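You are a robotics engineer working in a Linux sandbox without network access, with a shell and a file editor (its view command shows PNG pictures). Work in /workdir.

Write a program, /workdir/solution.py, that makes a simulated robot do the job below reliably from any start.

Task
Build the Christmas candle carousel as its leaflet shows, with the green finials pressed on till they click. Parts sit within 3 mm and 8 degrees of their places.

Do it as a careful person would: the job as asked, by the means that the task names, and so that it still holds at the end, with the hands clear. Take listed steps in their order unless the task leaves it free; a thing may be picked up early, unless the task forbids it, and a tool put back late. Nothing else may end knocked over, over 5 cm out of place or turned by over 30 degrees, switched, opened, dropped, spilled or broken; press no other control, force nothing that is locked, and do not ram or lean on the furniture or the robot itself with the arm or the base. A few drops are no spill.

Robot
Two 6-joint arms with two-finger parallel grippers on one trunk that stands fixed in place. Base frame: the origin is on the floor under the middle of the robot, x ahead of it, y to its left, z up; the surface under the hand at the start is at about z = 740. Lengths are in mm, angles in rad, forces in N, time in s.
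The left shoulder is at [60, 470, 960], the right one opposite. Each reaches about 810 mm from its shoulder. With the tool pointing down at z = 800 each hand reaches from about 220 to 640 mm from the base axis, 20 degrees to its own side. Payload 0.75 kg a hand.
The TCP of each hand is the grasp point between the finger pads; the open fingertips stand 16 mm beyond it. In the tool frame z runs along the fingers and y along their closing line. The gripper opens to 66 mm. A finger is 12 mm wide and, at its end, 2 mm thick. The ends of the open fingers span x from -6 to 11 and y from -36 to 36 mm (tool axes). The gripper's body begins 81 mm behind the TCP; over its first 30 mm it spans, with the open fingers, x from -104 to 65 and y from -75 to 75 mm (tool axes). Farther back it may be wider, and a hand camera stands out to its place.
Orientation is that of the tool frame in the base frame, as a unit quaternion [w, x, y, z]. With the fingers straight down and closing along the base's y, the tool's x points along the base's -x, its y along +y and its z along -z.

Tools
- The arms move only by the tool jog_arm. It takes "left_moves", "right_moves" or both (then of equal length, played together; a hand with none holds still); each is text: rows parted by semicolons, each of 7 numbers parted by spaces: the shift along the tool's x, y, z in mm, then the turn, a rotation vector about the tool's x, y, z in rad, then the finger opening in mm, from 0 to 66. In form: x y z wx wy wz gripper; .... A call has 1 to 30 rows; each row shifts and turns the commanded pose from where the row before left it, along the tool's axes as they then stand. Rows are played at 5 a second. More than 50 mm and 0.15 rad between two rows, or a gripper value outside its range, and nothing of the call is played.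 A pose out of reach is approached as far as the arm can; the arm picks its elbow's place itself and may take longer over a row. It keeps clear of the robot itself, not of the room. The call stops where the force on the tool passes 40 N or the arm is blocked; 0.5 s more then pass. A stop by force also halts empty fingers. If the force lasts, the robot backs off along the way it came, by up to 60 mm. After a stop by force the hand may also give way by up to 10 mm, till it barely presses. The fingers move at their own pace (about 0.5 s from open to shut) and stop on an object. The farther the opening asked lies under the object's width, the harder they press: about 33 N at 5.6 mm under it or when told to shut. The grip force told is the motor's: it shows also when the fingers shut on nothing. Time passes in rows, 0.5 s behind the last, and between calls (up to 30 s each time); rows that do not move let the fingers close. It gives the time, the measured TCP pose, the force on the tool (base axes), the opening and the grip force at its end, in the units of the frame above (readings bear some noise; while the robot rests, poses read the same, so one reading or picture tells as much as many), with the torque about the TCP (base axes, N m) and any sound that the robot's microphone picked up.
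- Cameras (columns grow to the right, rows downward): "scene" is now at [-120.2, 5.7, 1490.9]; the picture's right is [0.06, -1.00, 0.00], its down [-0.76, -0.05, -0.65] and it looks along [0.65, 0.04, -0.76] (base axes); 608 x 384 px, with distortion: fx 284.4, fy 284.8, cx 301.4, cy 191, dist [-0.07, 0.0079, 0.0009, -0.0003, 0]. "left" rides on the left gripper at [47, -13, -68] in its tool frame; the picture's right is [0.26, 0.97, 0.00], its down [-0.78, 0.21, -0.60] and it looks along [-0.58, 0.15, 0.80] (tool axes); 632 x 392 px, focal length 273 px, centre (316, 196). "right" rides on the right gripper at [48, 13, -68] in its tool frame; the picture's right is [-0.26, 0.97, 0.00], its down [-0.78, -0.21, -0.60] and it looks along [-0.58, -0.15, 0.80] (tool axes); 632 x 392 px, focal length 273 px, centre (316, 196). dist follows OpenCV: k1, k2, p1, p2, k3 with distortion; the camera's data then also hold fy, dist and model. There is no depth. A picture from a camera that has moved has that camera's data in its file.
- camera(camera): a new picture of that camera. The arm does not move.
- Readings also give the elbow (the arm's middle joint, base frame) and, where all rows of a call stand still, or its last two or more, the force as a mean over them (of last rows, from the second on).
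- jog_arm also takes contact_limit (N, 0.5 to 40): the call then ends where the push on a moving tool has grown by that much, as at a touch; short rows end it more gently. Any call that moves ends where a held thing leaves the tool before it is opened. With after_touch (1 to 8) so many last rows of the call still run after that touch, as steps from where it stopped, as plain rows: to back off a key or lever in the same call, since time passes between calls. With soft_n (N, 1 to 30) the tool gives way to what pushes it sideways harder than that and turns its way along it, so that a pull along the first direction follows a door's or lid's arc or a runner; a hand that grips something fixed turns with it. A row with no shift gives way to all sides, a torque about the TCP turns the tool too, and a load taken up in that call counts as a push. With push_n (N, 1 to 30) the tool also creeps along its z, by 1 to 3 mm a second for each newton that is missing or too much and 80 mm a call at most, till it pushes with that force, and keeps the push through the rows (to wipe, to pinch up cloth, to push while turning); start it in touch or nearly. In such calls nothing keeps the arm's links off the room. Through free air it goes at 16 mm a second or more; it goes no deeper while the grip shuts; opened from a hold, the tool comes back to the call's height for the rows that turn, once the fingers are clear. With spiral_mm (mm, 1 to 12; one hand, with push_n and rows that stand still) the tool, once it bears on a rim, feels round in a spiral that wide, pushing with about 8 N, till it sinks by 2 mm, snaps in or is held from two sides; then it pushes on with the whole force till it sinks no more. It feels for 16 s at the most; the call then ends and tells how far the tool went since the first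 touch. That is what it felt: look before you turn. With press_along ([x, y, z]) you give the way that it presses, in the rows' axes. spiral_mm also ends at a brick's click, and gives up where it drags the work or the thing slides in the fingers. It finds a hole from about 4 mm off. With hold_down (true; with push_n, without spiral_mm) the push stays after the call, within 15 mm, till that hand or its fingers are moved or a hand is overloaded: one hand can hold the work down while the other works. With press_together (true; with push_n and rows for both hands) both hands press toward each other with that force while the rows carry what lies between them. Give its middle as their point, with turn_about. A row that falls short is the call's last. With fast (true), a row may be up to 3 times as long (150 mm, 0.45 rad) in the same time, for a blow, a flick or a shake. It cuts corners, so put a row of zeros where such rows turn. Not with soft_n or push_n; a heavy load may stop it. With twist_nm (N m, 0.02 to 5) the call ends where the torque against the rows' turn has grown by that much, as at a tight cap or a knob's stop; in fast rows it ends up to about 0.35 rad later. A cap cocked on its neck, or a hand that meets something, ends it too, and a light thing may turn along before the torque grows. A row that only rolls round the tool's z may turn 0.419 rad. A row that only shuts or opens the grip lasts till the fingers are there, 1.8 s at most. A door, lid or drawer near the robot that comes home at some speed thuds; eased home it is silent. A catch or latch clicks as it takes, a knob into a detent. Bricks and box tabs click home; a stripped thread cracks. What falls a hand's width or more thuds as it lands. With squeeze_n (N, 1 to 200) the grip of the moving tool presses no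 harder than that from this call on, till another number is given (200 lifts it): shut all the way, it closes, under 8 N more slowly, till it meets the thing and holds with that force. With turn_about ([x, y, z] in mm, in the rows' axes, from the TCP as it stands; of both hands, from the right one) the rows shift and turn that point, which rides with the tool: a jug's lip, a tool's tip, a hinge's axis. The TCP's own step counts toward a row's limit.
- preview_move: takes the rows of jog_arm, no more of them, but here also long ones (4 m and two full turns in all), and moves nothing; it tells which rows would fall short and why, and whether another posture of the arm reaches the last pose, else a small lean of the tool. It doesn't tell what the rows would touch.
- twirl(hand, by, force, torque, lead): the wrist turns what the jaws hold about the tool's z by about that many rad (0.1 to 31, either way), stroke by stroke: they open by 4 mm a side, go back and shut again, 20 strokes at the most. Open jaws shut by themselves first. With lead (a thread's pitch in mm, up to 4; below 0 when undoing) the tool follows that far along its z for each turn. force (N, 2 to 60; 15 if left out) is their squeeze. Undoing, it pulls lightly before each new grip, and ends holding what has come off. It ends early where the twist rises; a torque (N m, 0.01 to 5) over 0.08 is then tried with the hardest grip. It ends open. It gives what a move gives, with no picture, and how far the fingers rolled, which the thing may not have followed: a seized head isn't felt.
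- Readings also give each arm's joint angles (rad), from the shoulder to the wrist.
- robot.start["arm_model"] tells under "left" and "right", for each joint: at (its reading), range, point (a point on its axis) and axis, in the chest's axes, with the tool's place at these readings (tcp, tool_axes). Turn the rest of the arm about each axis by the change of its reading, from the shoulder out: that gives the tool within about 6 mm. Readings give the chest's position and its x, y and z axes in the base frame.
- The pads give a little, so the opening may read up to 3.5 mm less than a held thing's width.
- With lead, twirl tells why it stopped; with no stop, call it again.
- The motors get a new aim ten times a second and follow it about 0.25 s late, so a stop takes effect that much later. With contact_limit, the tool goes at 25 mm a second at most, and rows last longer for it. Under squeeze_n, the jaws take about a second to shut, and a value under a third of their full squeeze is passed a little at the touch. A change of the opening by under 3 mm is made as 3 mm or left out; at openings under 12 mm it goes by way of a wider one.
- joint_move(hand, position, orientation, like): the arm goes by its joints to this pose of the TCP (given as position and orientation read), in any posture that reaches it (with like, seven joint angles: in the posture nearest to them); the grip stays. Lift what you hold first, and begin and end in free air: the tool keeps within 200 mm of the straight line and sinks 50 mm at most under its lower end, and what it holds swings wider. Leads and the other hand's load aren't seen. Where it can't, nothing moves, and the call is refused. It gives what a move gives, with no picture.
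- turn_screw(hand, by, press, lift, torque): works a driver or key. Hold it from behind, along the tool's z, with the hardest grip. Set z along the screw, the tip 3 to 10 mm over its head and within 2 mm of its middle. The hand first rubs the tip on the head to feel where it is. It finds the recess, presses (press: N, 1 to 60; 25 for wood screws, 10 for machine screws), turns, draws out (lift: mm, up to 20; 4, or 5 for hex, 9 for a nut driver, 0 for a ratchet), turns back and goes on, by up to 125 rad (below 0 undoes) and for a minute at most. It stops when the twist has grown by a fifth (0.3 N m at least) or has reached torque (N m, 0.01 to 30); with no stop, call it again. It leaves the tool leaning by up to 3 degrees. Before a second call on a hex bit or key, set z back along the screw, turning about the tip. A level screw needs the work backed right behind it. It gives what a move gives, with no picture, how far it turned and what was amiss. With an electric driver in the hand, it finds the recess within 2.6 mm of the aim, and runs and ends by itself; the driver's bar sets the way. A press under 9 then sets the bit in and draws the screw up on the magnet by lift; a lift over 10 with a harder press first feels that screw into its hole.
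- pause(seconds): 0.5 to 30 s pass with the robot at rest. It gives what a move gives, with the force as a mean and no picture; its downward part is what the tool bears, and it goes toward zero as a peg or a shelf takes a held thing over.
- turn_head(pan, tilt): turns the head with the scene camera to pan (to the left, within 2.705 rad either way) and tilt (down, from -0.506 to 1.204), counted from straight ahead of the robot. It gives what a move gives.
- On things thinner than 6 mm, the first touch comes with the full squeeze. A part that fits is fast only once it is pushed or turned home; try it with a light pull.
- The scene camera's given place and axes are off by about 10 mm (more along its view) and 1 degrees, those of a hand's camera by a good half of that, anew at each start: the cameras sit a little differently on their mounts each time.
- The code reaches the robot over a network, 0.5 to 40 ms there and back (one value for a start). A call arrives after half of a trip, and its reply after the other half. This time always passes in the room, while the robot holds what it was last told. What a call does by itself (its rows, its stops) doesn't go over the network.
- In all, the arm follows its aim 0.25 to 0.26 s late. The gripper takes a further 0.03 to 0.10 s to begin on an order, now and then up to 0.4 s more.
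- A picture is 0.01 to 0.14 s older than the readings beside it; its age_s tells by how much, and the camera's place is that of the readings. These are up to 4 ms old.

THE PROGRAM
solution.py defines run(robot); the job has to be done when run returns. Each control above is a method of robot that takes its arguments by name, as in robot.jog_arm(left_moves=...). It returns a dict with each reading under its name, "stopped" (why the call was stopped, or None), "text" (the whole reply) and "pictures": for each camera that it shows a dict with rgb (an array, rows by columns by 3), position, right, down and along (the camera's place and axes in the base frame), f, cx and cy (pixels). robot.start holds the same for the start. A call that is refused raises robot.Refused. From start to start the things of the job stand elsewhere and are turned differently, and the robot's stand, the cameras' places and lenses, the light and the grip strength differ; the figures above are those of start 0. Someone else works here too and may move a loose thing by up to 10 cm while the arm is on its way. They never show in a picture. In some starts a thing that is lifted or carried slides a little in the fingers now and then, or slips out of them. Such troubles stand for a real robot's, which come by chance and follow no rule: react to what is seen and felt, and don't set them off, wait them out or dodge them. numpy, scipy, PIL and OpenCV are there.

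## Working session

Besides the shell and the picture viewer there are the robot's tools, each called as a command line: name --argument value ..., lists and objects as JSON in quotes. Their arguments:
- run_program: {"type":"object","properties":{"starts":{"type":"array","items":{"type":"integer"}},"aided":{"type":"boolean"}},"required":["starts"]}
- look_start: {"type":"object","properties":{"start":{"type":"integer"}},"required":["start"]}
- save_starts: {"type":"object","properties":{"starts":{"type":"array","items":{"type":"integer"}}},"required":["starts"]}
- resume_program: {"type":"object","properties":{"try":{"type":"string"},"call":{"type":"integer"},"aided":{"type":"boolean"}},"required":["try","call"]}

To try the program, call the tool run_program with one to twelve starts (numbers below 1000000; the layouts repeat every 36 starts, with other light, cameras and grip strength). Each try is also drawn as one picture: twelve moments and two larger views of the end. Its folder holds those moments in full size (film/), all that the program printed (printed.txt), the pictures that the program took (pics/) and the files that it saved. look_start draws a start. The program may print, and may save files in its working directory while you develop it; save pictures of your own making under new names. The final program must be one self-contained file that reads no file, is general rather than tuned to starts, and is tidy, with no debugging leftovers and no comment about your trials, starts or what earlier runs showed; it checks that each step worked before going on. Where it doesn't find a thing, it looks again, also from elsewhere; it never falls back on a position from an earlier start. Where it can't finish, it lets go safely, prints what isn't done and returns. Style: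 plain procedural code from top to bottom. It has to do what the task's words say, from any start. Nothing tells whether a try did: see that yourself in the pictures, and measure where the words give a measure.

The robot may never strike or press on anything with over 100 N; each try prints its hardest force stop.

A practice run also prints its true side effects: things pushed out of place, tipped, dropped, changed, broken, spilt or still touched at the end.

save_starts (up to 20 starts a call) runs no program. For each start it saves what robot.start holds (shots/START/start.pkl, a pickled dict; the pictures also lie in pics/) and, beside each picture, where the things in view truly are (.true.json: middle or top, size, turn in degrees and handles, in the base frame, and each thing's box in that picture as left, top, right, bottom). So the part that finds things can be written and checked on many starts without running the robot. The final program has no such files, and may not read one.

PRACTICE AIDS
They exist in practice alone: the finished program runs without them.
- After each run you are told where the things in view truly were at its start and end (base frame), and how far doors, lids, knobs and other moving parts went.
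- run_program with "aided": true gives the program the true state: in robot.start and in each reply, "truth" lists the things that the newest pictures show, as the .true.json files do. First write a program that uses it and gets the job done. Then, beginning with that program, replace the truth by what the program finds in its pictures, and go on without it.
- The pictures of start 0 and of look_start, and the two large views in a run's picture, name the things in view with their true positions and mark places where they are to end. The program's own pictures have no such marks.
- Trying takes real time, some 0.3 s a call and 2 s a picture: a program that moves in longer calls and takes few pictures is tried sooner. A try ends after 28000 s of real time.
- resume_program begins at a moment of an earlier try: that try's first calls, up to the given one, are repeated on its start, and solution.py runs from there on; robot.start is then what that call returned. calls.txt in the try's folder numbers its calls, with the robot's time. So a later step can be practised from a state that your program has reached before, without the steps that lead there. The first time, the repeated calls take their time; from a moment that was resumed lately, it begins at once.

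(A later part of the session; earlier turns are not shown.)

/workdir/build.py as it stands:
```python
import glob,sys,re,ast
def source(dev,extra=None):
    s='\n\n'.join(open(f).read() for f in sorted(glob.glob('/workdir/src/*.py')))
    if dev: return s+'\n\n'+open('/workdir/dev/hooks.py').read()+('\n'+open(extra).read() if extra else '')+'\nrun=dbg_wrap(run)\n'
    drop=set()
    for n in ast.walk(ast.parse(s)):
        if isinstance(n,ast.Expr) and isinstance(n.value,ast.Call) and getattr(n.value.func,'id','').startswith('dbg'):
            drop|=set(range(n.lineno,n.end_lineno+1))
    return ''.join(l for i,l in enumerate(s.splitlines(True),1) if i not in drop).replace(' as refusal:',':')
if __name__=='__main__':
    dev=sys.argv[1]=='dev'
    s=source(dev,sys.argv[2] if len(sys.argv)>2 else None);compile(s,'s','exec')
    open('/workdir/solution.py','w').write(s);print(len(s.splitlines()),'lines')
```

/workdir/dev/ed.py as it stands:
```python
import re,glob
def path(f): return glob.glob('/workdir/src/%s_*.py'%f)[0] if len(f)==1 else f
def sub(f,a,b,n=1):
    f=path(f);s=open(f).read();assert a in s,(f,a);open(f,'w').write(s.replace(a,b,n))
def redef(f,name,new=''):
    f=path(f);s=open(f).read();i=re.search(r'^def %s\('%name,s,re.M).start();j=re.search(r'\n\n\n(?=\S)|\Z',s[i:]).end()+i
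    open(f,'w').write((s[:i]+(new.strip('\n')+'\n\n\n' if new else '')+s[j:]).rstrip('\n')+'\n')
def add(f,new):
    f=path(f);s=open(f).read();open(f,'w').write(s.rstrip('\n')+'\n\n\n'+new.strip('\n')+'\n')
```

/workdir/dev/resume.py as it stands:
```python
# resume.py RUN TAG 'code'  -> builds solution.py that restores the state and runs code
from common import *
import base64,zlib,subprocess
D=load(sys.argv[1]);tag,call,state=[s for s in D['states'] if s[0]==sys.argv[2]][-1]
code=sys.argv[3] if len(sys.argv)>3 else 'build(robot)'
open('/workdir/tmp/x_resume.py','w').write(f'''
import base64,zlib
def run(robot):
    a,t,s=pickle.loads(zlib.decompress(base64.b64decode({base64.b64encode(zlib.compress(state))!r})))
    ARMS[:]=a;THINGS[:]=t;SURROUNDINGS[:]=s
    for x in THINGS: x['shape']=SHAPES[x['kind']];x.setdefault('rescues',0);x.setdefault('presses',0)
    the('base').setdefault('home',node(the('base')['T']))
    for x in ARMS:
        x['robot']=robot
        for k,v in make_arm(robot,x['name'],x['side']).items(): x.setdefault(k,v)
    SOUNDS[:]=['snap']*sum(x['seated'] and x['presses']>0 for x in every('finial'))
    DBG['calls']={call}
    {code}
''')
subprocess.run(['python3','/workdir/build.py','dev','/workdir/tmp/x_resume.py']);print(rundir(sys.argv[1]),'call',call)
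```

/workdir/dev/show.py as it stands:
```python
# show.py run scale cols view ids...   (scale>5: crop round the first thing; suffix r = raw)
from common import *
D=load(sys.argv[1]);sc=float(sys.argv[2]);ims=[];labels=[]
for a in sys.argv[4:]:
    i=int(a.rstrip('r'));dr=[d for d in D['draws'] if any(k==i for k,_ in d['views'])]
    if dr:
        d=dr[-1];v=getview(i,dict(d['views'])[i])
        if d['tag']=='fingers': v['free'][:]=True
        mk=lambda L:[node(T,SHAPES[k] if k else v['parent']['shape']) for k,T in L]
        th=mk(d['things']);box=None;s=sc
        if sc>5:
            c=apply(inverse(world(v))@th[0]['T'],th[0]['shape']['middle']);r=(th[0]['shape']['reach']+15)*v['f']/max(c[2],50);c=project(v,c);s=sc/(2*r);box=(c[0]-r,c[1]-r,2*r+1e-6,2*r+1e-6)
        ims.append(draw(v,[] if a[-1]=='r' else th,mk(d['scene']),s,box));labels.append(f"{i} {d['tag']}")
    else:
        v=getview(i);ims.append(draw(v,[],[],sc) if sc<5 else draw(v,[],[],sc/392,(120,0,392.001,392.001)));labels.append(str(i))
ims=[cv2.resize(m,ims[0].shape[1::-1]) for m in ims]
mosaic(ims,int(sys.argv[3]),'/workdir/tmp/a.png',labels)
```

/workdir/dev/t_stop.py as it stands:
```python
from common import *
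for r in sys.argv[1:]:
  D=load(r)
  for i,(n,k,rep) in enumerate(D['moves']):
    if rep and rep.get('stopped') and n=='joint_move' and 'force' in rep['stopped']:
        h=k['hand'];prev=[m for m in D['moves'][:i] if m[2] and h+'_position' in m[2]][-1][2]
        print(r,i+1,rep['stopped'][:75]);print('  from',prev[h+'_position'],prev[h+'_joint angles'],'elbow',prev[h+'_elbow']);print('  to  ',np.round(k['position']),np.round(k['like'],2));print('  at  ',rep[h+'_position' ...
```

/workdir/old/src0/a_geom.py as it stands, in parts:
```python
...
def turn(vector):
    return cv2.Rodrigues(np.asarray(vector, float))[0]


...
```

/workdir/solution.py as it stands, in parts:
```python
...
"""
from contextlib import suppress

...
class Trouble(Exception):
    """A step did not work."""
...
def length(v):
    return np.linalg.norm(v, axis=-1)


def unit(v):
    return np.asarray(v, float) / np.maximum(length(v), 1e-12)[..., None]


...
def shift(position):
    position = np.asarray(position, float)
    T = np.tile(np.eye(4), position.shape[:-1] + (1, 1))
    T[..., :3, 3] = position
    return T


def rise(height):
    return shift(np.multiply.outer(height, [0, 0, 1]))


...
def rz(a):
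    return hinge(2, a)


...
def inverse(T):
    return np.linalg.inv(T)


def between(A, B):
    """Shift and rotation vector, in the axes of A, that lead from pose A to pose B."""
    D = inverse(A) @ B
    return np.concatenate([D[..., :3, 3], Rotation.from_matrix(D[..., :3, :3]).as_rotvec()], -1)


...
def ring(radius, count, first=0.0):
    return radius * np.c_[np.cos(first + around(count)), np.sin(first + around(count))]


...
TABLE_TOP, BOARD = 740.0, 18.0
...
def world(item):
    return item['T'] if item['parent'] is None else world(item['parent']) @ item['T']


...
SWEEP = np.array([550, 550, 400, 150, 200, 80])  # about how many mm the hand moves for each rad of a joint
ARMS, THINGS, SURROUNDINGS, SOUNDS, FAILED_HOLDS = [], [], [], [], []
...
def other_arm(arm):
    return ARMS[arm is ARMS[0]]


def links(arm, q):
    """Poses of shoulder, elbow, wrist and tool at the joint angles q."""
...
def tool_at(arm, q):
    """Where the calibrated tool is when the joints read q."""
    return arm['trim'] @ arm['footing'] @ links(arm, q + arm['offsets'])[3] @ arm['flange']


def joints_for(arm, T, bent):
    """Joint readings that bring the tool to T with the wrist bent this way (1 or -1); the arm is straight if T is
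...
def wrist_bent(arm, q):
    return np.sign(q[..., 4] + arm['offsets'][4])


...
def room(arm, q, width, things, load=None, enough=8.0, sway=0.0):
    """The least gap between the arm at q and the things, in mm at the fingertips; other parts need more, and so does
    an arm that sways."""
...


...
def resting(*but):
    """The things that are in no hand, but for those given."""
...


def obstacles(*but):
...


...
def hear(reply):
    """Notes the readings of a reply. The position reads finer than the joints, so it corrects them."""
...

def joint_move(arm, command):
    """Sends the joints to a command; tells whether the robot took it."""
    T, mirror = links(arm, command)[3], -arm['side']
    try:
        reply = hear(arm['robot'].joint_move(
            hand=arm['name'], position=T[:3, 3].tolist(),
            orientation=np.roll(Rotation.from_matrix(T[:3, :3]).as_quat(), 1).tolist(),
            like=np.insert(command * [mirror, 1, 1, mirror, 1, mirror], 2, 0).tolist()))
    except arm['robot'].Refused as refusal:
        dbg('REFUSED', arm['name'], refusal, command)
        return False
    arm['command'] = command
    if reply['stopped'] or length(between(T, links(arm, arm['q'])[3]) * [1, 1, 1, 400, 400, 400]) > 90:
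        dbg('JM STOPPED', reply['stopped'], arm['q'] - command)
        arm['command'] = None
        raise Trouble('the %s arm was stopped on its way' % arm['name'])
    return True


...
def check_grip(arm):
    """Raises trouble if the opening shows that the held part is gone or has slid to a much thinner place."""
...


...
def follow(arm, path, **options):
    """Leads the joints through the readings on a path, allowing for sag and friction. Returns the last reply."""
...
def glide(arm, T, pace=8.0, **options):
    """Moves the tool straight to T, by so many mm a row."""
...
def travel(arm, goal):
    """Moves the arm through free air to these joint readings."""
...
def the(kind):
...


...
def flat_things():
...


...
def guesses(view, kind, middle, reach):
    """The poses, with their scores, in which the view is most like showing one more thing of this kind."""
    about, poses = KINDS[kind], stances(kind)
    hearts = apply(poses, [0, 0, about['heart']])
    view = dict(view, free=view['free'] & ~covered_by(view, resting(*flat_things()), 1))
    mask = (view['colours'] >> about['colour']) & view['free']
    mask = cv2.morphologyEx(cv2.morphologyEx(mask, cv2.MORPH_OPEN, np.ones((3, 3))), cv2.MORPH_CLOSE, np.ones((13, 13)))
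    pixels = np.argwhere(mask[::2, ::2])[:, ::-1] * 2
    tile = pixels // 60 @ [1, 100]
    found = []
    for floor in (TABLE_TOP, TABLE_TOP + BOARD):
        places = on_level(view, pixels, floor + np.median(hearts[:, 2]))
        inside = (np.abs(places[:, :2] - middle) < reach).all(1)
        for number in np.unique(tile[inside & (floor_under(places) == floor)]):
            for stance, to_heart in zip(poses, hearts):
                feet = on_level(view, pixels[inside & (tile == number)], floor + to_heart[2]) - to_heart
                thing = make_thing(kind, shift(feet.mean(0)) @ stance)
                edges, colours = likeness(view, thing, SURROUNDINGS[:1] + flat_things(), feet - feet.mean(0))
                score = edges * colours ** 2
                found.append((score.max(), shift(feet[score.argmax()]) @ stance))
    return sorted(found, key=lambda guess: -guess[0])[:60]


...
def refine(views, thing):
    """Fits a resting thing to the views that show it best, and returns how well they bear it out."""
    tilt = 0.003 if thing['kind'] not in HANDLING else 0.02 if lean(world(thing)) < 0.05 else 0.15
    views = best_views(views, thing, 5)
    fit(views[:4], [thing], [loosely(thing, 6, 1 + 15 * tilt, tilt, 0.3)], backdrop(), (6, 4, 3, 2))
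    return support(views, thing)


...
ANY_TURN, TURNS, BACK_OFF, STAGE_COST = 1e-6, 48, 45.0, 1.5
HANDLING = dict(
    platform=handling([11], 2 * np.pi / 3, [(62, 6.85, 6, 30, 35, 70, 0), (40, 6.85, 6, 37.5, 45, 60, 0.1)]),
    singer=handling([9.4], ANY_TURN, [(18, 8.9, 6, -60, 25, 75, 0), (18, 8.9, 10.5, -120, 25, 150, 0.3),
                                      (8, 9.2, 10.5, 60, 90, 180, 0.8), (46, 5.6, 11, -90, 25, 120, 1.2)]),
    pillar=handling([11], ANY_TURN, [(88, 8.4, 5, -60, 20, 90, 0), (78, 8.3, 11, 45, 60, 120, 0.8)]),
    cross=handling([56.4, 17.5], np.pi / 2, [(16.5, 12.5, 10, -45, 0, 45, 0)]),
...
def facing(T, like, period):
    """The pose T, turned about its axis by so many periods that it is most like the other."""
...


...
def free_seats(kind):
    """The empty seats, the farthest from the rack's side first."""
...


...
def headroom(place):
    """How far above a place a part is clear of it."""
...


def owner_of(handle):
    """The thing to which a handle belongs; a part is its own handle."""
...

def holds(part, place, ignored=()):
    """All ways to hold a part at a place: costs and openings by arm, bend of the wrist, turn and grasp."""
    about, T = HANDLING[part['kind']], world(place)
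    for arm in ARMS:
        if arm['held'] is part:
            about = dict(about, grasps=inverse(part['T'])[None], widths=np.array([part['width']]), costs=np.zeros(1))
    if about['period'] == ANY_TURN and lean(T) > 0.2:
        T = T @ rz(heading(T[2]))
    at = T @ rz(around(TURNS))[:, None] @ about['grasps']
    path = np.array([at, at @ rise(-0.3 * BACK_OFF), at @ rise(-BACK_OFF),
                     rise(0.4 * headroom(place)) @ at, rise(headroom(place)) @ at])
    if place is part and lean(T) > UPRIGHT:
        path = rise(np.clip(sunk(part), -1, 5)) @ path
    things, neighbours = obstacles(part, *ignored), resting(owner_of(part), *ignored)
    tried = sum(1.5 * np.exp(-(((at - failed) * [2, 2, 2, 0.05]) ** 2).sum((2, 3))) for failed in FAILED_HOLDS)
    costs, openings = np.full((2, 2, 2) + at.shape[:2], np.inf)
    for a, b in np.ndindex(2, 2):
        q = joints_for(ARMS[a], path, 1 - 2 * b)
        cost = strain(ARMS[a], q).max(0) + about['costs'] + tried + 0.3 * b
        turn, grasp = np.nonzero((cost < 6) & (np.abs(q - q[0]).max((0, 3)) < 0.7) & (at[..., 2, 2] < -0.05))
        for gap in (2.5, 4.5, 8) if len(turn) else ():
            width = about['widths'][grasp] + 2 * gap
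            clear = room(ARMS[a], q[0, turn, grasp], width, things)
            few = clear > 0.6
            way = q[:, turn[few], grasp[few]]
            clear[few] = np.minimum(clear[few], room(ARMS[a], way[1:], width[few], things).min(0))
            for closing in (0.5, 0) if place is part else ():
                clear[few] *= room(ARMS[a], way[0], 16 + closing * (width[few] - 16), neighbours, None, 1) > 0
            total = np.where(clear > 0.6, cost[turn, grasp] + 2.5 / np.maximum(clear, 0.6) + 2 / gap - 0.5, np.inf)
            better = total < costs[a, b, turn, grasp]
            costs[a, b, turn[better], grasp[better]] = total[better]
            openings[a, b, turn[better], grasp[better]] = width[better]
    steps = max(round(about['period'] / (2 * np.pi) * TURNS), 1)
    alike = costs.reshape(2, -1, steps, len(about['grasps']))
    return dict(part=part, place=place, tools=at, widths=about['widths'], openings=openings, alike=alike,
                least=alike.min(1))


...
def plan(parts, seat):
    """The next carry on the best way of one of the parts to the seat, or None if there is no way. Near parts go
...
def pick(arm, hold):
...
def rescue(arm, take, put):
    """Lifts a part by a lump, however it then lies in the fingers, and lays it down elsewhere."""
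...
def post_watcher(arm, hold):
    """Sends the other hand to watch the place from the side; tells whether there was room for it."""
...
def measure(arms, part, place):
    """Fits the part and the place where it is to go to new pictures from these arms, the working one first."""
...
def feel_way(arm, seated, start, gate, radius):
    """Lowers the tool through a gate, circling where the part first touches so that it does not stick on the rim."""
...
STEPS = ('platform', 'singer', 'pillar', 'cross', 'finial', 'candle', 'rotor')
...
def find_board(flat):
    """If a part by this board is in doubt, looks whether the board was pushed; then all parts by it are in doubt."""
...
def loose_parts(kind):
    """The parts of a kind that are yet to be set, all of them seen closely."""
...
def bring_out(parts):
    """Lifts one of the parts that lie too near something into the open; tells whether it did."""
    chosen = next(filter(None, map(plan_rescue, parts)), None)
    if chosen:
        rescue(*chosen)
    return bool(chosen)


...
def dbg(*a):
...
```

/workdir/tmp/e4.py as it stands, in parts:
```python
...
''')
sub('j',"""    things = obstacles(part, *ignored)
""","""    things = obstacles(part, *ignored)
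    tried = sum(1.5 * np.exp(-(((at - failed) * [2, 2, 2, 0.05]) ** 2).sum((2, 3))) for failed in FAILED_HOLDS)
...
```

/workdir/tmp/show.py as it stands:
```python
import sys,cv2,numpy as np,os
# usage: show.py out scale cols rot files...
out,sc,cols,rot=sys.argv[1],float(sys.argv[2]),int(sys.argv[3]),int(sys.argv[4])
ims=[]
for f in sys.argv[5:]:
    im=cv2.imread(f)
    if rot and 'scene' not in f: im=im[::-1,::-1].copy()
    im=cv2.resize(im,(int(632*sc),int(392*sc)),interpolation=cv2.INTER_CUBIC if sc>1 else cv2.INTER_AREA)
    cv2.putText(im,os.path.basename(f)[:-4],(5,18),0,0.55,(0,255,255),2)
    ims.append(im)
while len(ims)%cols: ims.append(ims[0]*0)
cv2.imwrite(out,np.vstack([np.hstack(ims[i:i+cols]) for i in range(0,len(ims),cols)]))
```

View /workdir/tmp/a.png

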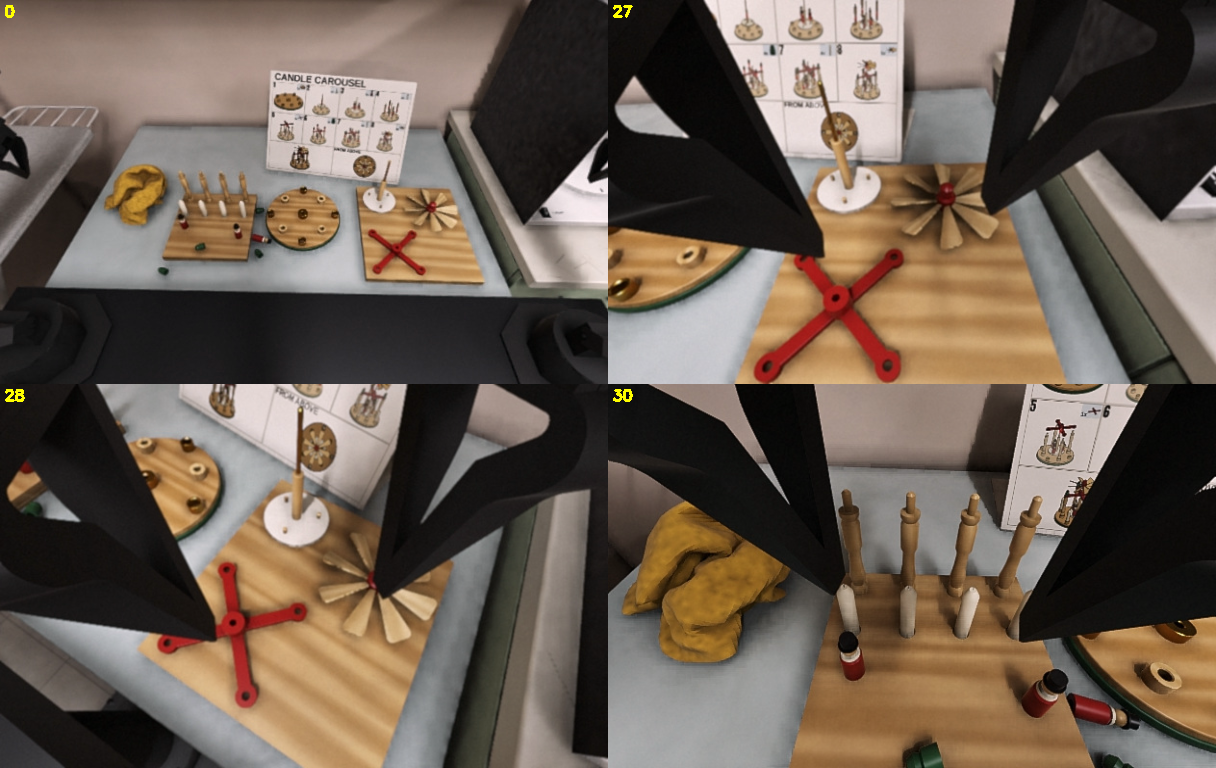

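```bash
cd /workdir && export OMP_NUM_THREADS=1; (cd dev; python3 t_stop.py 29_199 | grep -v ' to  '); W=170 ./lg 31_208 'c54[0-9] ' | head -24; echo; W=170 ./lg 31_207 'plan candle' | sed -n '1,/TROUBLE/p' | tail -28;  echo; W=170 ./lg 31_212 'plan candle' | sed -n '1,/not where/p' | grep -v 'inspect\|track' | tail -50
```

```text
29_199 1668 stopped (right hand): the force on the tool passed its limit at 47 N (the r
  from [252.2, -596.0, 936.8] [-0.696, -0.01, 0.0, 2.094, 0.133, 1.529, -2.882] elbow [103.1, -505.9, 1261.0]
  at   [237.8, -569.0, 837.4] [-0.667, 0.133, 0.0, 2.335, 0.178, 1.126, -2.957] elbow [138.0, -530.9, 1249.1] F [-4.4, 0.4, 5.6]
29_199 2250 stopped (right hand): the force on the tool passed its limit at 40 N (the r
  from [292.0, -540.3, 887.5] [-0.279, -0.192, 0.0, 2.402, -0.024, 0.932, 1.763] elbow [61.0, -469.9, 1265.9]
  at   [295.4, -541.4, 836.1] [-0.288, -0.044, 0.0, 2.47, -0.01, 0.7, 1.754] elbow [104.9, -483.0, 1262.1] F [-2.5, 3.0, 3.4]
29_199 2264 stopped (right hand): the force on the tool passed its limit at 88 N (the r
  from [336.6, -529.7, 882.6] [-0.333, -0.302, 0.0, 2.663, 0.644, 0.29, -1.269] elbow [29.0, -459.0, 1263.9]
  at   [336.6, -531.3, 836.0] [-0.339, -0.08, 0.0, 2.604, 0.621, 0.297, -1.234] elbow [93.0, -482.1, 1263.9] F [-5.0, -1.1, 7.4]
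[c542 v144] measure pillar 0 0.92 base 0.93 off [0.41 0.14 -0.01 -0. -0. 0.] F [9. -14. -4.]
[c542 v144] RESULT pillar True 0.90 [0.41 0.14 -0.01 -0. -0. 0.]
[c543 v144] SAVE s8
[c550 v146] track cross [(0.89), (0.89)] [287. -239.58 768.22] by [0.34 -0.03 -0.03]
[c550 v146] examine cross [287. -239.58 768.22] 0.14 0.89 moved [0.27 -0.03 -0.02]
[c550 v146] plan cross total [1.08] direct [1.08] pick [0.06] seat [0.19 0.19]
[c550 v146] hold cross right at [287. -240. 757.] lean 0 grasp 8 alpha 15 bent 1 open 41.00 cost 0.32
[c550 v146] hold cross right at [398. 2. 871.] lean 0 grasp 8 alpha 15 bent 1 open 41.00 cost 0.19
[c555 v147] approach cross 0.85 [-0.12 -0.27 -0.24 0. 0. -0.]
[c558 v148] approach cross 0.86 [0.1 -0.26 -0.29 0. 0. 0.]
[c560 v148] gripped 23.50 25.00 [6.45 0.15 25.46]
[c562 v148] JM STOPPED stopped (right hand): the held thing left the tool; the commanded pose is now the measured one [-0. 0.03 -0.01 0. 0.01 0.]
[c562 v148] TROUBLE the right arm was stopped on its way
[c562 v148] SAVE s9
[c569 v150] track board [(0.92), (0.92)] [406.27 -290.57 757.01] by [-0.36 -0.15 -0.45]
[c569 v150] board moved board [-0.37 -0.11 -0.45 0. 0. 0.]
[c578 v152] track base [(0.89), (0.89)] [398.05 1.09 756.96] by [-0. -0.41 0.07]
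[c578 v152] inspect pillar 0.82
[c578 v152] inspect pillar 0.89
[c578 v152] inspect pillar 0.84
[c578 v152] inspect pillar 0.83
[c578 v152] inspect platform 0.77
[c578 v152] inspect singer 0.86
[c578 v152] inspect singer 0.85

[c936 v264] measure candle 0 0.96 base 0.88 off [0.17 -0.15 0.05 -0. 0. 0.] F [13.3 11.4 -4.8]
[c936 v264] RESULT candle True 0.87 [0.17 -0.15 0.05 -0. 0. 0.]
[c937 v264] SAVE s18
[c937 v264] plan candle total [0.98 1.1 1.26] direct [0.98 1.1 1.26] pick [0.11 0.13 0.15] seat [0.31 inf]
[c937 v264] hold candle left at [429. 230. 745.] lean 0 grasp 12 alpha 30 bent 1 open 30.00 cost 0.30
[c937 v264] hold candle left at [475. 54. 759.] lean 0 grasp 12 alpha 30 bent 1 open 30.00 cost 0.31
[c942 v265] approach candle 0.87 [-0.21 1.85 0.22 0. 0. -0.]
[c947 v266] approach candle 0.88 [0.04 1.76 0.12 0. 0. -0.]
[c950 v266] gripped 12.70 14 [31.71 0.31 56.3]
[c959 v268] measure candle 1 0.86 base 0.87 off [-0.15 -0.69 27.44 0.01 -0.02 0.] F [-19.9 13.3 0.9]
[c962 v270] measure candle 0 0.88 base 0.86 off [-0.05 -1.06 16.58 -0. 0. 0.] F [-17.2 13.8 0.6]
[c965 v272] measure candle 0 0.84 base 0.87 off [0.1 -0. 10. -0.01 0. 0.] F [10.1 -4.8 10.7]
[c969 v274] measure candle 0 0.88 base 0.87 off [-0.1 -0.11 21.13 0.01 -0.01 0.] F [23.2 -17.3 -3.5]
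[c972 v276] measure candle 1 0.86 base 0.84 off [-0.06 0.74 10.76 -0.01 0.02 -0.] F [5.7 -2.1 11.1]
[c976 v278] measure candle 0 0.89 base 0.87 off [-0.59 0.25 21.77 -0.01 0.01 0.] F [22.8 -16.2 -2.6]
[c979 v280] measure candle 1 0.81 base 0.85 off [-0.34 0.88 9.91 0. -0. 0.] F [2. 0.9 9.9]
[c983 v282] measure candle 1 0.89 base 0.88 off [0.37 1.59 21.96 0.01 -0. -0.] F [18.6 -12. -5.]
[c986 v284] measure candle 0 0.85 base 0.86 off [0.07 0.49 10.41 0.01 -0.01 -0.] F [-13.4 10.2 7.6]
[c990 v286] measure candle 0 0.88 base 0.87 off [0.26 -0.15 19.32 0.01 -0.01 0.] F [0.5 0.7 -7.9]
[c993 v288] measure candle 0 0.87 base 0.85 off [-0.08 1.73 10.85 0.01 -0.01 0.] F [0.6 0.4 8.9]
[c997 v290] measure candle 0 0.91 base 0.87 off [-1.06 0.87 21.13 -0.01 0.03 -0.] F [16.9 -11.6 -5.5]
[c1000 v292] measure candle 0 0.91 base 0.87 off [-0.82 4.64 12.42 0.01 0. 0.] F [-10.6 8. 7.3]
[c1004 v294] measure candle 0 0.90 base 0.87 off [0.2 2.75 22.09 0. 0.01 0.] F [22.3 -15.1 -4.3]
[c1007 v296] measure candle 0 0.88 base 0.88 off [0.26 2.8 22.93 0.01 0. -0.] F [3.4 -3.3 -3.8]
[c1010 v298] measure candle 0 0.86 base 0.85 off [-0.23 1.88 17.71 0. 0. 0.] F [-6.5 3.7 3.3]
[c1013 v300] measure candle 0 0.88 base 0.87 off [-0.99 4.25 12.42 0.01 -0. 0.] F [-5. 4.6 9.5]
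[c1017 v302] measure candle 0 0.86 base 0.87 off [-0.25 1.17 22.32 0. 0. 0.] F [23.5 -15.4 -2.9]
[c1018 v302] TROUBLE the candle does not go in

[c809 v218] measure candle 0 0.96 base 0.88 off [-0.37 0.89 15.73 0. -0. 0.] F [-15.3 -11.2 1.7]
[c812 v220] measure candle 0 0.93 base 0.88 off [0.41 0.03 9.99 0. 0.01 0.] F [2.4 0.2 10.1]
[c816 v222] measure candle 0 0.93 base 0.89 off [0.62 -0.9 22.52 0. 0.01 0.] F [17.6 13.3 -4.9]
[c819 v224] measure candle 0 0.92 base 0.85 off [-0.07 0.17 3.06 -0. 0. -0.] F [-12.4 -9.7 1.7]
[c820 v224] down [-0.39 -0.18 -0.96] [-2.7 -1.4 3.1]
[c824 v226] measure candle 0 0.96 base 0.87 off [0.09 0.47 0.11 0. -0.01 -0.] F [13.2 10. -4.6]
[c824 v226] RESULT candle True 0.89 [0.09 0.47 0.11 0. -0.01 -0.]
[c825 v226] SAVE s16
[c825 v226] plan candle total [1.54 1.7 1.92] direct [1.54 1.7 1.92] pick [0.1 0.1 0.1] seat [0.69 inf]
[c825 v226] hold candle left at [491. 217. 745.] lean 0 grasp 14 alpha 45 bent 1 open 30.00 cost 0.50
[c825 v226] hold candle left at [531. 49. 759.] lean 0 grasp 14 alpha 45 bent 1 open 30.00 cost 0.69
[c830 v227] approach candle 0.87 [-0.89 1.43 0.21 -0.01 0. 0.]
[c835 v228] approach candle 0.86 [-0.68 1.43 -0.03 -0.01 0.01 -0.]
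[c838 v228] gripped 12.50 14 [42.16 -0.58 48.31]
[c841 v228] REFUSED left it found no way there; nothing moved [-0.41 0.81 0.85 -0.81 1.36 1.52]
[c848 v230] measure candle 0 0.86 base 0.85 off [0.85 -0.94 28.8 -0.01 0. -0.] F [1.7 0.6 4.4]
[c851 v232] measure candle 0 0.87 base 0.86 off [0.3 -0.64 15.57 -0.01 0. 0.] F [0.2 0.1 4.2]
[c854 v234] measure candle 0 0.90 base 0.85 off [0.42 1.39 11.24 0.01 -0.01 0.] F [1.9 1.2 9.9]
[c858 v236] measure candle 0 0.89 base 0.88 off [-0.22 -0.76 20.52 -0.01 0.01 0.] F [4.1 -1.8 -7.1]
[c861 v238] measure candle 1 0.86 base 0.87 off [-1.76 -0.89 11.15 -0.02 0.01 0.] F [-16.8 10. 9.]
[c865 v240] measure candle 1 0.88 base 0.88 off [1.29 1.97 20.44 0.02 -0.02 0.] F [20.5 -12. -7.1]
[c868 v242] measure candle 0 0.90 base 0.89 off [-0.25 0.49 11.04 -0. -0. -0.] F [-22.6 13.9 9.9]
[c872 v244] measure candle 0 0.87 base 0.88 off [1.47 -0.68 19.96 -0.01 0. 0.] F [0.8 -0.2 -7.1]
[c875 v246] measure candle 1 0.88 base 0.87 off [-1.2 -0.52 10.67 -0.01 0.01 0.] F [-9. 7.7 8.2]
[c879 v248] measure candle 0 0.90 base 0.87 off [0.75 1.98 20.19 0.01 -0. 0.] F [24.2 -12.2 -5.8]
[c882 v250] measure candle 0 0.89 base 0.88 off [-0.24 0.57 11.07 -0.01 0. -0.] F [-22.2 14.1 10.5]
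[c886 v252] measure candle 0 0.90 base 0.87 off [-0.29 1.86 20.57 -0.01 0.01 -0.] F [23.5 -13.1 -6.5]
[c889 v254] measure candle 1 0.91 base 0.87 off [-0.07 1.33 12.09 -0.02 0.02 0.] F [-9. 6.4 11.3]
[c893 v256] measure candle 0 0.90 base 0.86 off [0.88 3.52 19.44 0. -0. 0.] F [23.4 -12.2 -6.5]
[c896 v258] measure candle 0 0.87 base 0.86 off [1.11 2.95 19.07 0. -0. -0.] F [22.8 -11.8 -7.7]
[c899 v260] measure candle 0 0.88 base 0.88 off [1.11 3.02 19.06 0. 0. -0.] F [16.5 -9.2 -6.4]
[c902 v262] measure candle 0 0.88 base 0.87 off [1.13 2.2 17.71 0. 0. 0.] F [21.6 -10.9 -6.1]
[c905 v264] measure candle 0 0.89 base 0.87 off [0.07 0.96 11.43 -0.01 0. -0.] F [-18.3 12.5 9.7]
[c907 v264] TROUBLE the candle does not go in
[c907 v264] SAVE s17
[c909 v265] in hand 0.89 0.85 [0. -0. 0. -0. -0. -0.]
[c910 v265] hold candle left at [415. 91. 759.] lean 0 grasp 0 alpha 52 bent 1 open 29.50 cost 0.33
[c918 v267] measure candle 0 0.85 base 0.83 off [-0.13 0.28 26.46 0.01 0.01 0.] F [-12.5 6.1 3.4]
[c921 v269] measure candle 0 0.82 base 0.85 off [1.16 -1.59 17.16 -0. -0. 0.] F [-10.6 4.5 4.]
[c924 v271] measure candle 0 0.87 base 0.84 off [0.07 -0.42 4. -0. -0. -0.] F [-9.4 4.8 4.]
[c925 v271] down [0.1 0.36 -0.4] [-6.6 4.3 5.]
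[c929 v273] measure candle 0 0.75 base 0.85 off [-0.27 -0.15 -0.73 -0. 0. -0.] F [13.8 -8.1 -8.]
[c929 v273] RESULT candle True 0.72 [-0.27 -0.15 -0.73 -0. 0. -0.]
[c938 v275] board moved board [-0.77 0.07 0.12 -0. -0. -0.]
[c948 v277] plan candle total [2.02 2.19 2.25] direct [2.02 2.19 2.25] pick [0.09 0.1 0.1] seat [1.02 inf]
[c948 v277] hold candle left at [414. 91. 759.] lean 0 grasp 2 alpha 45 bent 1 open 30.00 cost 0.74
[c948 v277] hold candle left at [532. 48. 760.] lean 0 grasp 2 alpha 45 bent 1 open 30.00 cost 1.02
[c954 v278] approach candle 0.42 [-0.01 0.03 0.02 0. -0. -0.]
[c958 v279] approach candle 0.25 [0.01 0.06 0.09 0. -0. -0.]
[c959 v279] TROUBLE the candle is not where it was
```

```bash
cd /workdir/dev && export OMP_NUM_THREADS=1; python3 show.py 31_207 400 4 271 272 279 280 271r 272r 279r 280r; cd ..; python3 - <<'EOF'
import glob,re,collections,numpy as np
R=collections.defaultdict(list)
for d in sorted(glob.glob('runs/02[6-9]_*')+glob.glob('runs/03*')):
    n=0;hold=None
    for l in open(d+'/log.txt'):
        if ' hold ' in l: hold=l;n=0
        if ' measure ' in l: n+=1
        if 'RESULT' in l or 'not go in' in l:
            w=hold.split();R[w[3]].append((n,d[5:],' '.join(w[4:]).split(' cost')[0]))
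for k,v in R.items(): print(k,sorted(collections.Counter(x[0] for x in v).items()))
for x in R['candle']:
    if x[0]>=8: print(x)
EOF
```

```text
platform [(4, 65), (5, 3), (6, 1), (18, 1)]
singer [(3, 38), (4, 187), (5, 6), (6, 12), (7, 1)]
pillar [(4, 213), (5, 19), (6, 38), (7, 8), (8, 5)]
cross [(6, 62), (7, 4), (8, 1)]
finial [(3, 29), (4, 256), (5, 6), (6, 1)]
candle [(3, 6), (4, 179), (5, 7), (6, 101), (7, 11), (8, 17), (9, 2), (10, 3), (12, 1), (17, 1), (18, 2)]
rotor [(4, 58), (5, 2), (6, 1)]
(17, '026_start121', 'left at [462. 31. 759.] lean 0 grasp 0 alpha 60 bent 1 open 30.00')
(8, '027_start124', 'left at [417. 18. 759.] lean 0 grasp 11 alpha 23 bent 1 open 30.00')
(10, '027_start127', 'left at [367. -77. 759.] lean 0 grasp 12 alpha 30 bent 1 open 30.00')
(8, '027_start128', 'left at [381. 54. 759.] lean 0 grasp 10 alpha 15 bent 1 open 30.00')
(8, '027_start128', 'left at [425. 171. 759.] lean 0 grasp 10 alpha 15 bent 1 open 30.00')
(12, '027_start134', 'left at [485. 27. 759.] lean 0 grasp 13 alpha 37 bent 1 open 30.00')
(8, '027_start135', 'left at [351. 90. 759.] lean 0 grasp 10 alpha 15 bent 1 open 30.00')
(8, '028_start148', 'left at [421. -74. 759.] lean 0 grasp 13 alpha 37 bent 1 open 30.00')
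(9, '028_start157', 'left at [458. 28. 759.] lean 0 grasp 11 alpha 22 bent 1 open 30.00')
(10, '028_start168', 'right at [491. -12. 759.] lean 0 grasp 12 alpha 30 bent 1 open 30.00')
(8, '029_start170', 'left at [487. 26. 759.] lean 0 grasp 14 alpha 45 bent 1 open 30.00')
(10, '029_start171', 'left at [475. 53. 759.] lean 0 grasp 12 alpha 30 bent 1 open 30.00')
(8, '029_start174', 'left at [368. -80. 759.] lean 0 grasp 12 alpha 30 bent 1 open 30.00')
(8, '029_start175', 'left at [365. -30. 759.] lean 0 grasp 11 alpha 22 bent 1 open 30.00')
(8, '029_start199', 'left at [408. 35. 759.] lean 0 grasp 11 alpha 23 bent 1 open 30.00')
(8, '030_start213', 'left at [576. 98. 759.] lean 0 grasp 15 alpha 52 bent 1 open 30.00')
(8, '030_start220', 'left at [539. 41. 759.] lean 0 grasp 12 alpha 30 bent 1 open 30.00')
(8, '030_start229', 'left at [417. -9. 760.] lean 0 grasp 11 alpha 22 bent 1 open 30.00')
(9, '030_start235', 'left at [409. 34. 759.] lean 0 grasp 11 alpha 23 bent 1 open 30.00')
(8, '030_start271', 'right at [ 492. -118. 759.] lean 0 grasp 11 alpha 23 bent 1 open 30.00')
(8, '031_start207', 'right at [436. -67. 759.] lean 0 grasp 11 alpha 22 bent 1 open 30.00')
(18, '031_start207', 'left at [475. 54. 759.] lean 0 grasp 12 alpha 30 bent 1 open 30.00')
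(8, '031_start208', 'left at [478. 42. 759.] lean 0 grasp 13 alpha 37 bent 1 open 30.00')
(8, '031_start208', 'left at [319. -40. 759.] lean 0 grasp 11 alpha 22 bent 1 open 30.00')
(8, '031_start211', 'left at [523. 49. 759.] lean 0 grasp 14 alpha 45 bent 1 open 30.00')
(18, '031_start212', 'left at [531. 49. 759.] lean 0 grasp 14 alpha 45 bent 1 open 30.00')
```

View /workdir/tmp/a.png

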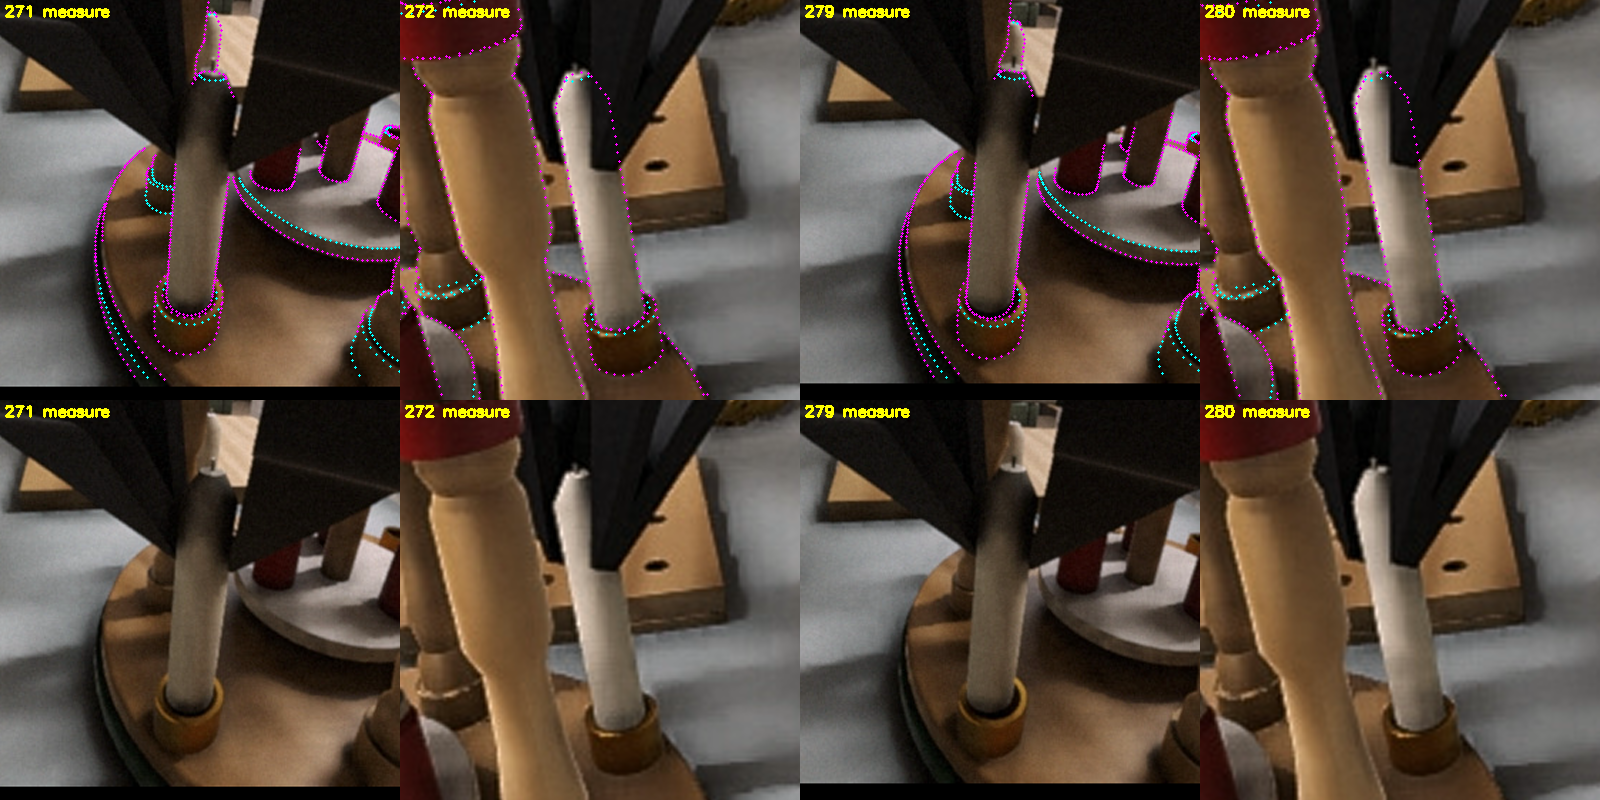

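```bash
cd /workdir && export OMP_NUM_THREADS=1 && cat > /tmp/e7.py <<'EOF'
import sys;sys.path.insert(0,'/workdir/dev')
from ed import *
sub('h',"    for floor in (TABLE_TOP, TABLE_TOP + BOARD):\n","    for floor in (TABLE_TOP, TABLE_TOP + BOARD) if kind in STEPS else (TABLE_TOP,):\n")
sub('h',"not in HANDLING","not in STEPS")
sub('a',"from contextlib","import re\nfrom contextlib")
redef('f','joint_move','''
def stopped_by_friction(arm, reply):
    """Whether a stop on force was as mild as those that the joints' friction sets off in a stretched arm."""
    force = re.search(r'(\\d+) N', reply['stopped'] or '')
    return force is not None and int(force[1]) < 52 and arm['q'][2] < 1.1


def joint_move(arm, command):
    """Sends the joints to a command; tells whether the robot took it."""
    T, mirror, start = links(arm, command)[3], -arm['side'], arm['q']
    try:
        reply = hear(arm['robot'].joint_move(
            hand=arm['name'], position=T[:3, 3].tolist(),
            orientation=np.roll(Rotation.from_matrix(T[:3, :3]).as_quat(), 1).tolist(),
            like=np.insert(command * [mirror, 1, 1, mirror, 1, mirror], 2, 0).tolist()))
    except arm['robot'].Refused as refusal:
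        dbg('REFUSED', arm['name'], refusal, command)
        return False
    arm['command'] = None
    if stopped_by_friction(arm, reply) and (np.abs(command - start) - np.abs(command - arm['q'])) @ SWEEP > 8:
        dbg('FRICTION STOPPED', reply['stopped'], arm['q'] - command)
        return joint_move(arm, command)
    if reply['stopped'] or length(between(T, links(arm, arm['q'])[3]) * [1, 1, 1, 400, 400, 400]) > 90:
        dbg('JM STOPPED', reply['stopped'], arm['q'] - command)
        raise Trouble('the %s arm was stopped on its way' % arm['name'])
    arm['command'] = command
    return True
''')
sub('j',"""    things, neighbours = obstacles(part, *ignored), resting(owner_of(part), *ignored)
""","""    things = obstacles(part, *ignored)
""")
sub('j',"""            way = q[:, turn[few], grasp[few]]
            clear[few] = np.minimum(clear[few], room(ARMS[a], way[1:], width[few], things).min(0))
            for closing in (0.5, 0) if place is part else ():
                clear[few] *= room(ARMS[a], way[0], 16 + closing * (width[few] - 16), neighbours, None, 1) > 0
            total = np.where(clear > 0.6, cost[turn, grasp] + 2.5 / np.maximum(clear, 0.6) + 2 / gap - 0.5, np.inf)
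""","""            way = q[:, turn[few], grasp[few]]
            clear[few] = np.minimum(clear[few], room(ARMS[a], way[1:], width[few], things).min(0))
            total = np.where(clear > 0.6, cost[turn, grasp] + 2.5 / np.maximum(clear, 0.6) + 2 / gap - 0.5, np.inf)
            if place is part:
                total[few] += closing_cost(ARMS[a], way[0], width[few], [owner_of(part), *ignored])
""")
sub('j',"def holds(part, place",'''def closing_cost(arm, q, width, ignored):
    """A cost for what the fingers meet as they shut: they may brush a board's edge, but no other part."""
    cost = np.zeros(len(q))
    for things, price in ((resting(*ignored), 1.0), (resting(*ignored, *flat_things()), np.inf)):
        for narrower in (width / 2 + 8, 16):
            cost[room(arm, q, narrower, things, None, 1) < 0] += price
    return cost


def holds(part, place''')
sub('z',"""        rescue(*chosen)
""","""        rescue(*chosen)
        find_board(the('rack'))
""")
EOF
python3 /tmp/e7.py; cat > tmp/jam.py <<'EOF'
def jam_test(robot):
    parts,seat=loose_parts('candle'),free_seats('candle')[0]
    arm,take,put=plan(parts,seat);pick(arm,take);part,place=arm['held'],put['place']
    travel(arm, joints_for(arm, rise(headroom(place)) @ put['tool'], put['bent']))
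    arms=[arm]+[other_arm(arm)]*post_watcher(arm,put);rng=np.random.default_rng(1);gate=12.2
    def st():
        measure(arms,part,place);goal=facing(world(place),world(part),ANY_TURN);return goal,goal@inverse(part['T']),(world(part)-goal)[:3,3]
    def go(P): follow(arm,joints_for(arm,P,wrist_bent(arm,arm['q'])))
    k=0;res={};first=[]
    for trial in range(80):
        goal,seated,d=st()
        if d[2]>gate+11 or length(d[:2])>2.5: glide(arm,rise(gate+5.5)@seated,3.0);goal,seated,d=st()
        e=shift([*rng.normal(0,.5,2),0])
        feel_way(arm,e@seated,d[2]-.5,gate,0);goal,seated,d=st();first.append(d[2]<gate-2.5)
        if d[2]>gate-3.5:
            s='BCDEF'[k%5];k+=1;t=np.linspace(0,1,28);z=0*t
            if s=='B': go(shift(np.c_[ring(1.5,7)[np.arange(28)%7]*np.sin(np.pi*t)[:,None]**.5,4-4*t]) @ seated)
            if s=='C': go(shift(np.c_[2.5*np.sin(t*27*np.pi/3)[:,None]*np.c_[np.cos(t*4),np.sin(t*4)],6.5-2*t]) @ seated)
            if s=='D': go(rise(4.5-1.5*t)@goal@rz(0.05*np.sin(t*27*np.pi/3))@inverse(part['T']))
            if s=='E': go(shift(np.c_[-unit(d[:2])*3*np.sin(np.pi*t[::2])[:,None],5.5-2*t[::2]]) @ seated)
            if s=='F': go(shift(np.c_[-d[:2]*(t[:,None]*1.5*(t[:,None]<.95)),7.5+4*np.sin(t*27*np.pi/4-1)-2*t**4]) @ seated)
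            b=part['T'];goal,seated,d2=st();res.setdefault(s,[]).append(int(d2[2]<gate-3.5));dbg('JAM',s,d,d2,between(b,part['T']))
            d=d2
        glide(arm,rise(gate+4-d[2])@tool_at(arm,arm['q']),3.0);glide(arm,rise(gate+10)@seated,3.0);glide(arm,rise(gate+5.5)@seated,3.0)
        check_grip(arm)
    print(np.mean(first),res)
EOF
python3 dev/resume.py 31_207 s18 'jam_test(robot)'; cat tmp/jam.py >> solution.py
```

```text
2294 lines
/workdir/runs/031_start207 call 937
```

resume_program --try "031_start207" --call 937

```text
start 207: the program ran to its end; ended at 2062 s after 821 calls; force stops 0; side effects: carousel candle is still touched; picture: runs/032_start207/film.png
truly, at the start (base frame, mm): turned pillar middle [486.0, 336.0, 811.0], turned -90.0 degrees; carousel candle middle [432.0, 336.0, 782.0], turned -90.0 degrees; turned pillar middle [486.0, 282.0, 811.0], turned -90.0 degrees; carousel candle middle [432.0, 282.0, 782.0], turned -90.0 degrees; turned pillar middle [486.0, 228.0, 811.0], turned -90.0 degrees; carousel candle middle [432.0, 228.0, 782.0], turned -90.0 degrees; turned pillar middle [486.0, 174.0, 811.0], turned -90.0 degrees; carousel candle middle [432.0, 174.0, 782.0], turned -90.0 degrees; carol singer middle [468.0, 401.0, 749.0], turned -175.0 degrees; carol singer middle [322.0, 213.0, 783.0], turned 65.0 degrees; carol singer middle [402.0, 404.0, 749.0], turned 176.0 degrees; carousel platform middle [489.0, -208.0, 831.0], turned -90.0 degrees; red top cross middle [295.0, -240.0, 769.0], turned 95.0 degrees; wooden rotor middle [454.0, -346.0, 776.0], turned -90.0 degrees; green finial middle [273.0, 373.0, 748.0], turned 53.0 degrees; green finial middle [324.0, 282.0, 770.0], turned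 -90.0 degrees
truly, at the end (base frame, mm): turned pillar middle [443.0, 40.0, 826.0], turned -96.0 degrees; carousel candle middle [429.0, 337.0, 782.0], turned -90.0 degrees; turned pillar middle [297.0, 31.0, 826.0], turned -140.0 degrees; carousel candle middle [429.0, 283.0, 782.0], turned -90.0 degrees; turned pillar middle [431.0, 80.0, 769.0], turned -98.0 degrees; carousel candle middle [426.0, 100.0, 814.0], turned -160.0 degrees; turned pillar middle [549.0, -98.0, 749.0], turned -49.0 degrees; carousel candle middle [434.0, -25.0, 780.0], turned 27.0 degrees; carol singer middle [347.0, 57.0, 805.0], turned -32.0 degrees; carol singer middle [399.0, 45.0, 805.0], turned -116.0 degrees; carol singer middle [363.0, 6.0, 805.0], turned 162.0 degrees; carousel platform middle [370.0, 36.0, 846.0], turned -13.0 degrees; red top cross middle [370.0, 35.0, 884.0], turned 48.0 degrees; wooden rotor middle [454.0, -346.0, 776.0], turned -90.0 degrees; green finial middle [297.0, 31.0, 895.0], turned 133.0 degrees; green finial middle [443.0, 40.0, 894.0], turned -163.0 degrees
0.7375 {'B': [1, 0, 0, 1, 1], 'C': [1, 0, 0, 1], 'D': [1, 0, 1, 1], 'E': [0, 0, 1, 1], 'F': [0, 0, 0, 0]}
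[c1758 v423] END calls 1758 robot s 2062.40 real 1957.93 cpu 137.44
```

```bash
cd /workdir && ls && ls src && wc src/* && python3 build.py dev && wc solution.py
```

```text
build.py
chk
dev
lg
old
pics
runs
shots
solution.py
src
start0
tmp
a_geom.py
b_shapes.py
c_vision.py
d_arm.py
e_clear.py
f_move.py
g_look.py
h_find.py
i_calibrate.py
j_plan.py
k_skills.py
z_main.py
   106    365   2687 src/a_geom.py
    95    916   6170 src/b_shapes.py
   277   1956  14425 src/c_vision.py
    89    651   4470 src/d_arm.py
    91    656   4547 src/e_clear.py
   235   1477  11288 src/f_move.py
    86    530   4551 src/g_look.py
   334   2047  16647 src/h_find.py
   144    912   7794 src/i_calibrate.py
   279   2094  16144 src/j_plan.py
   231   1330  10932 src/k_skills.py
   249   1221  10290 src/z_main.py
  2216  14155 109945 total
2280 lines
  2280  14311 112437 solution.py
```

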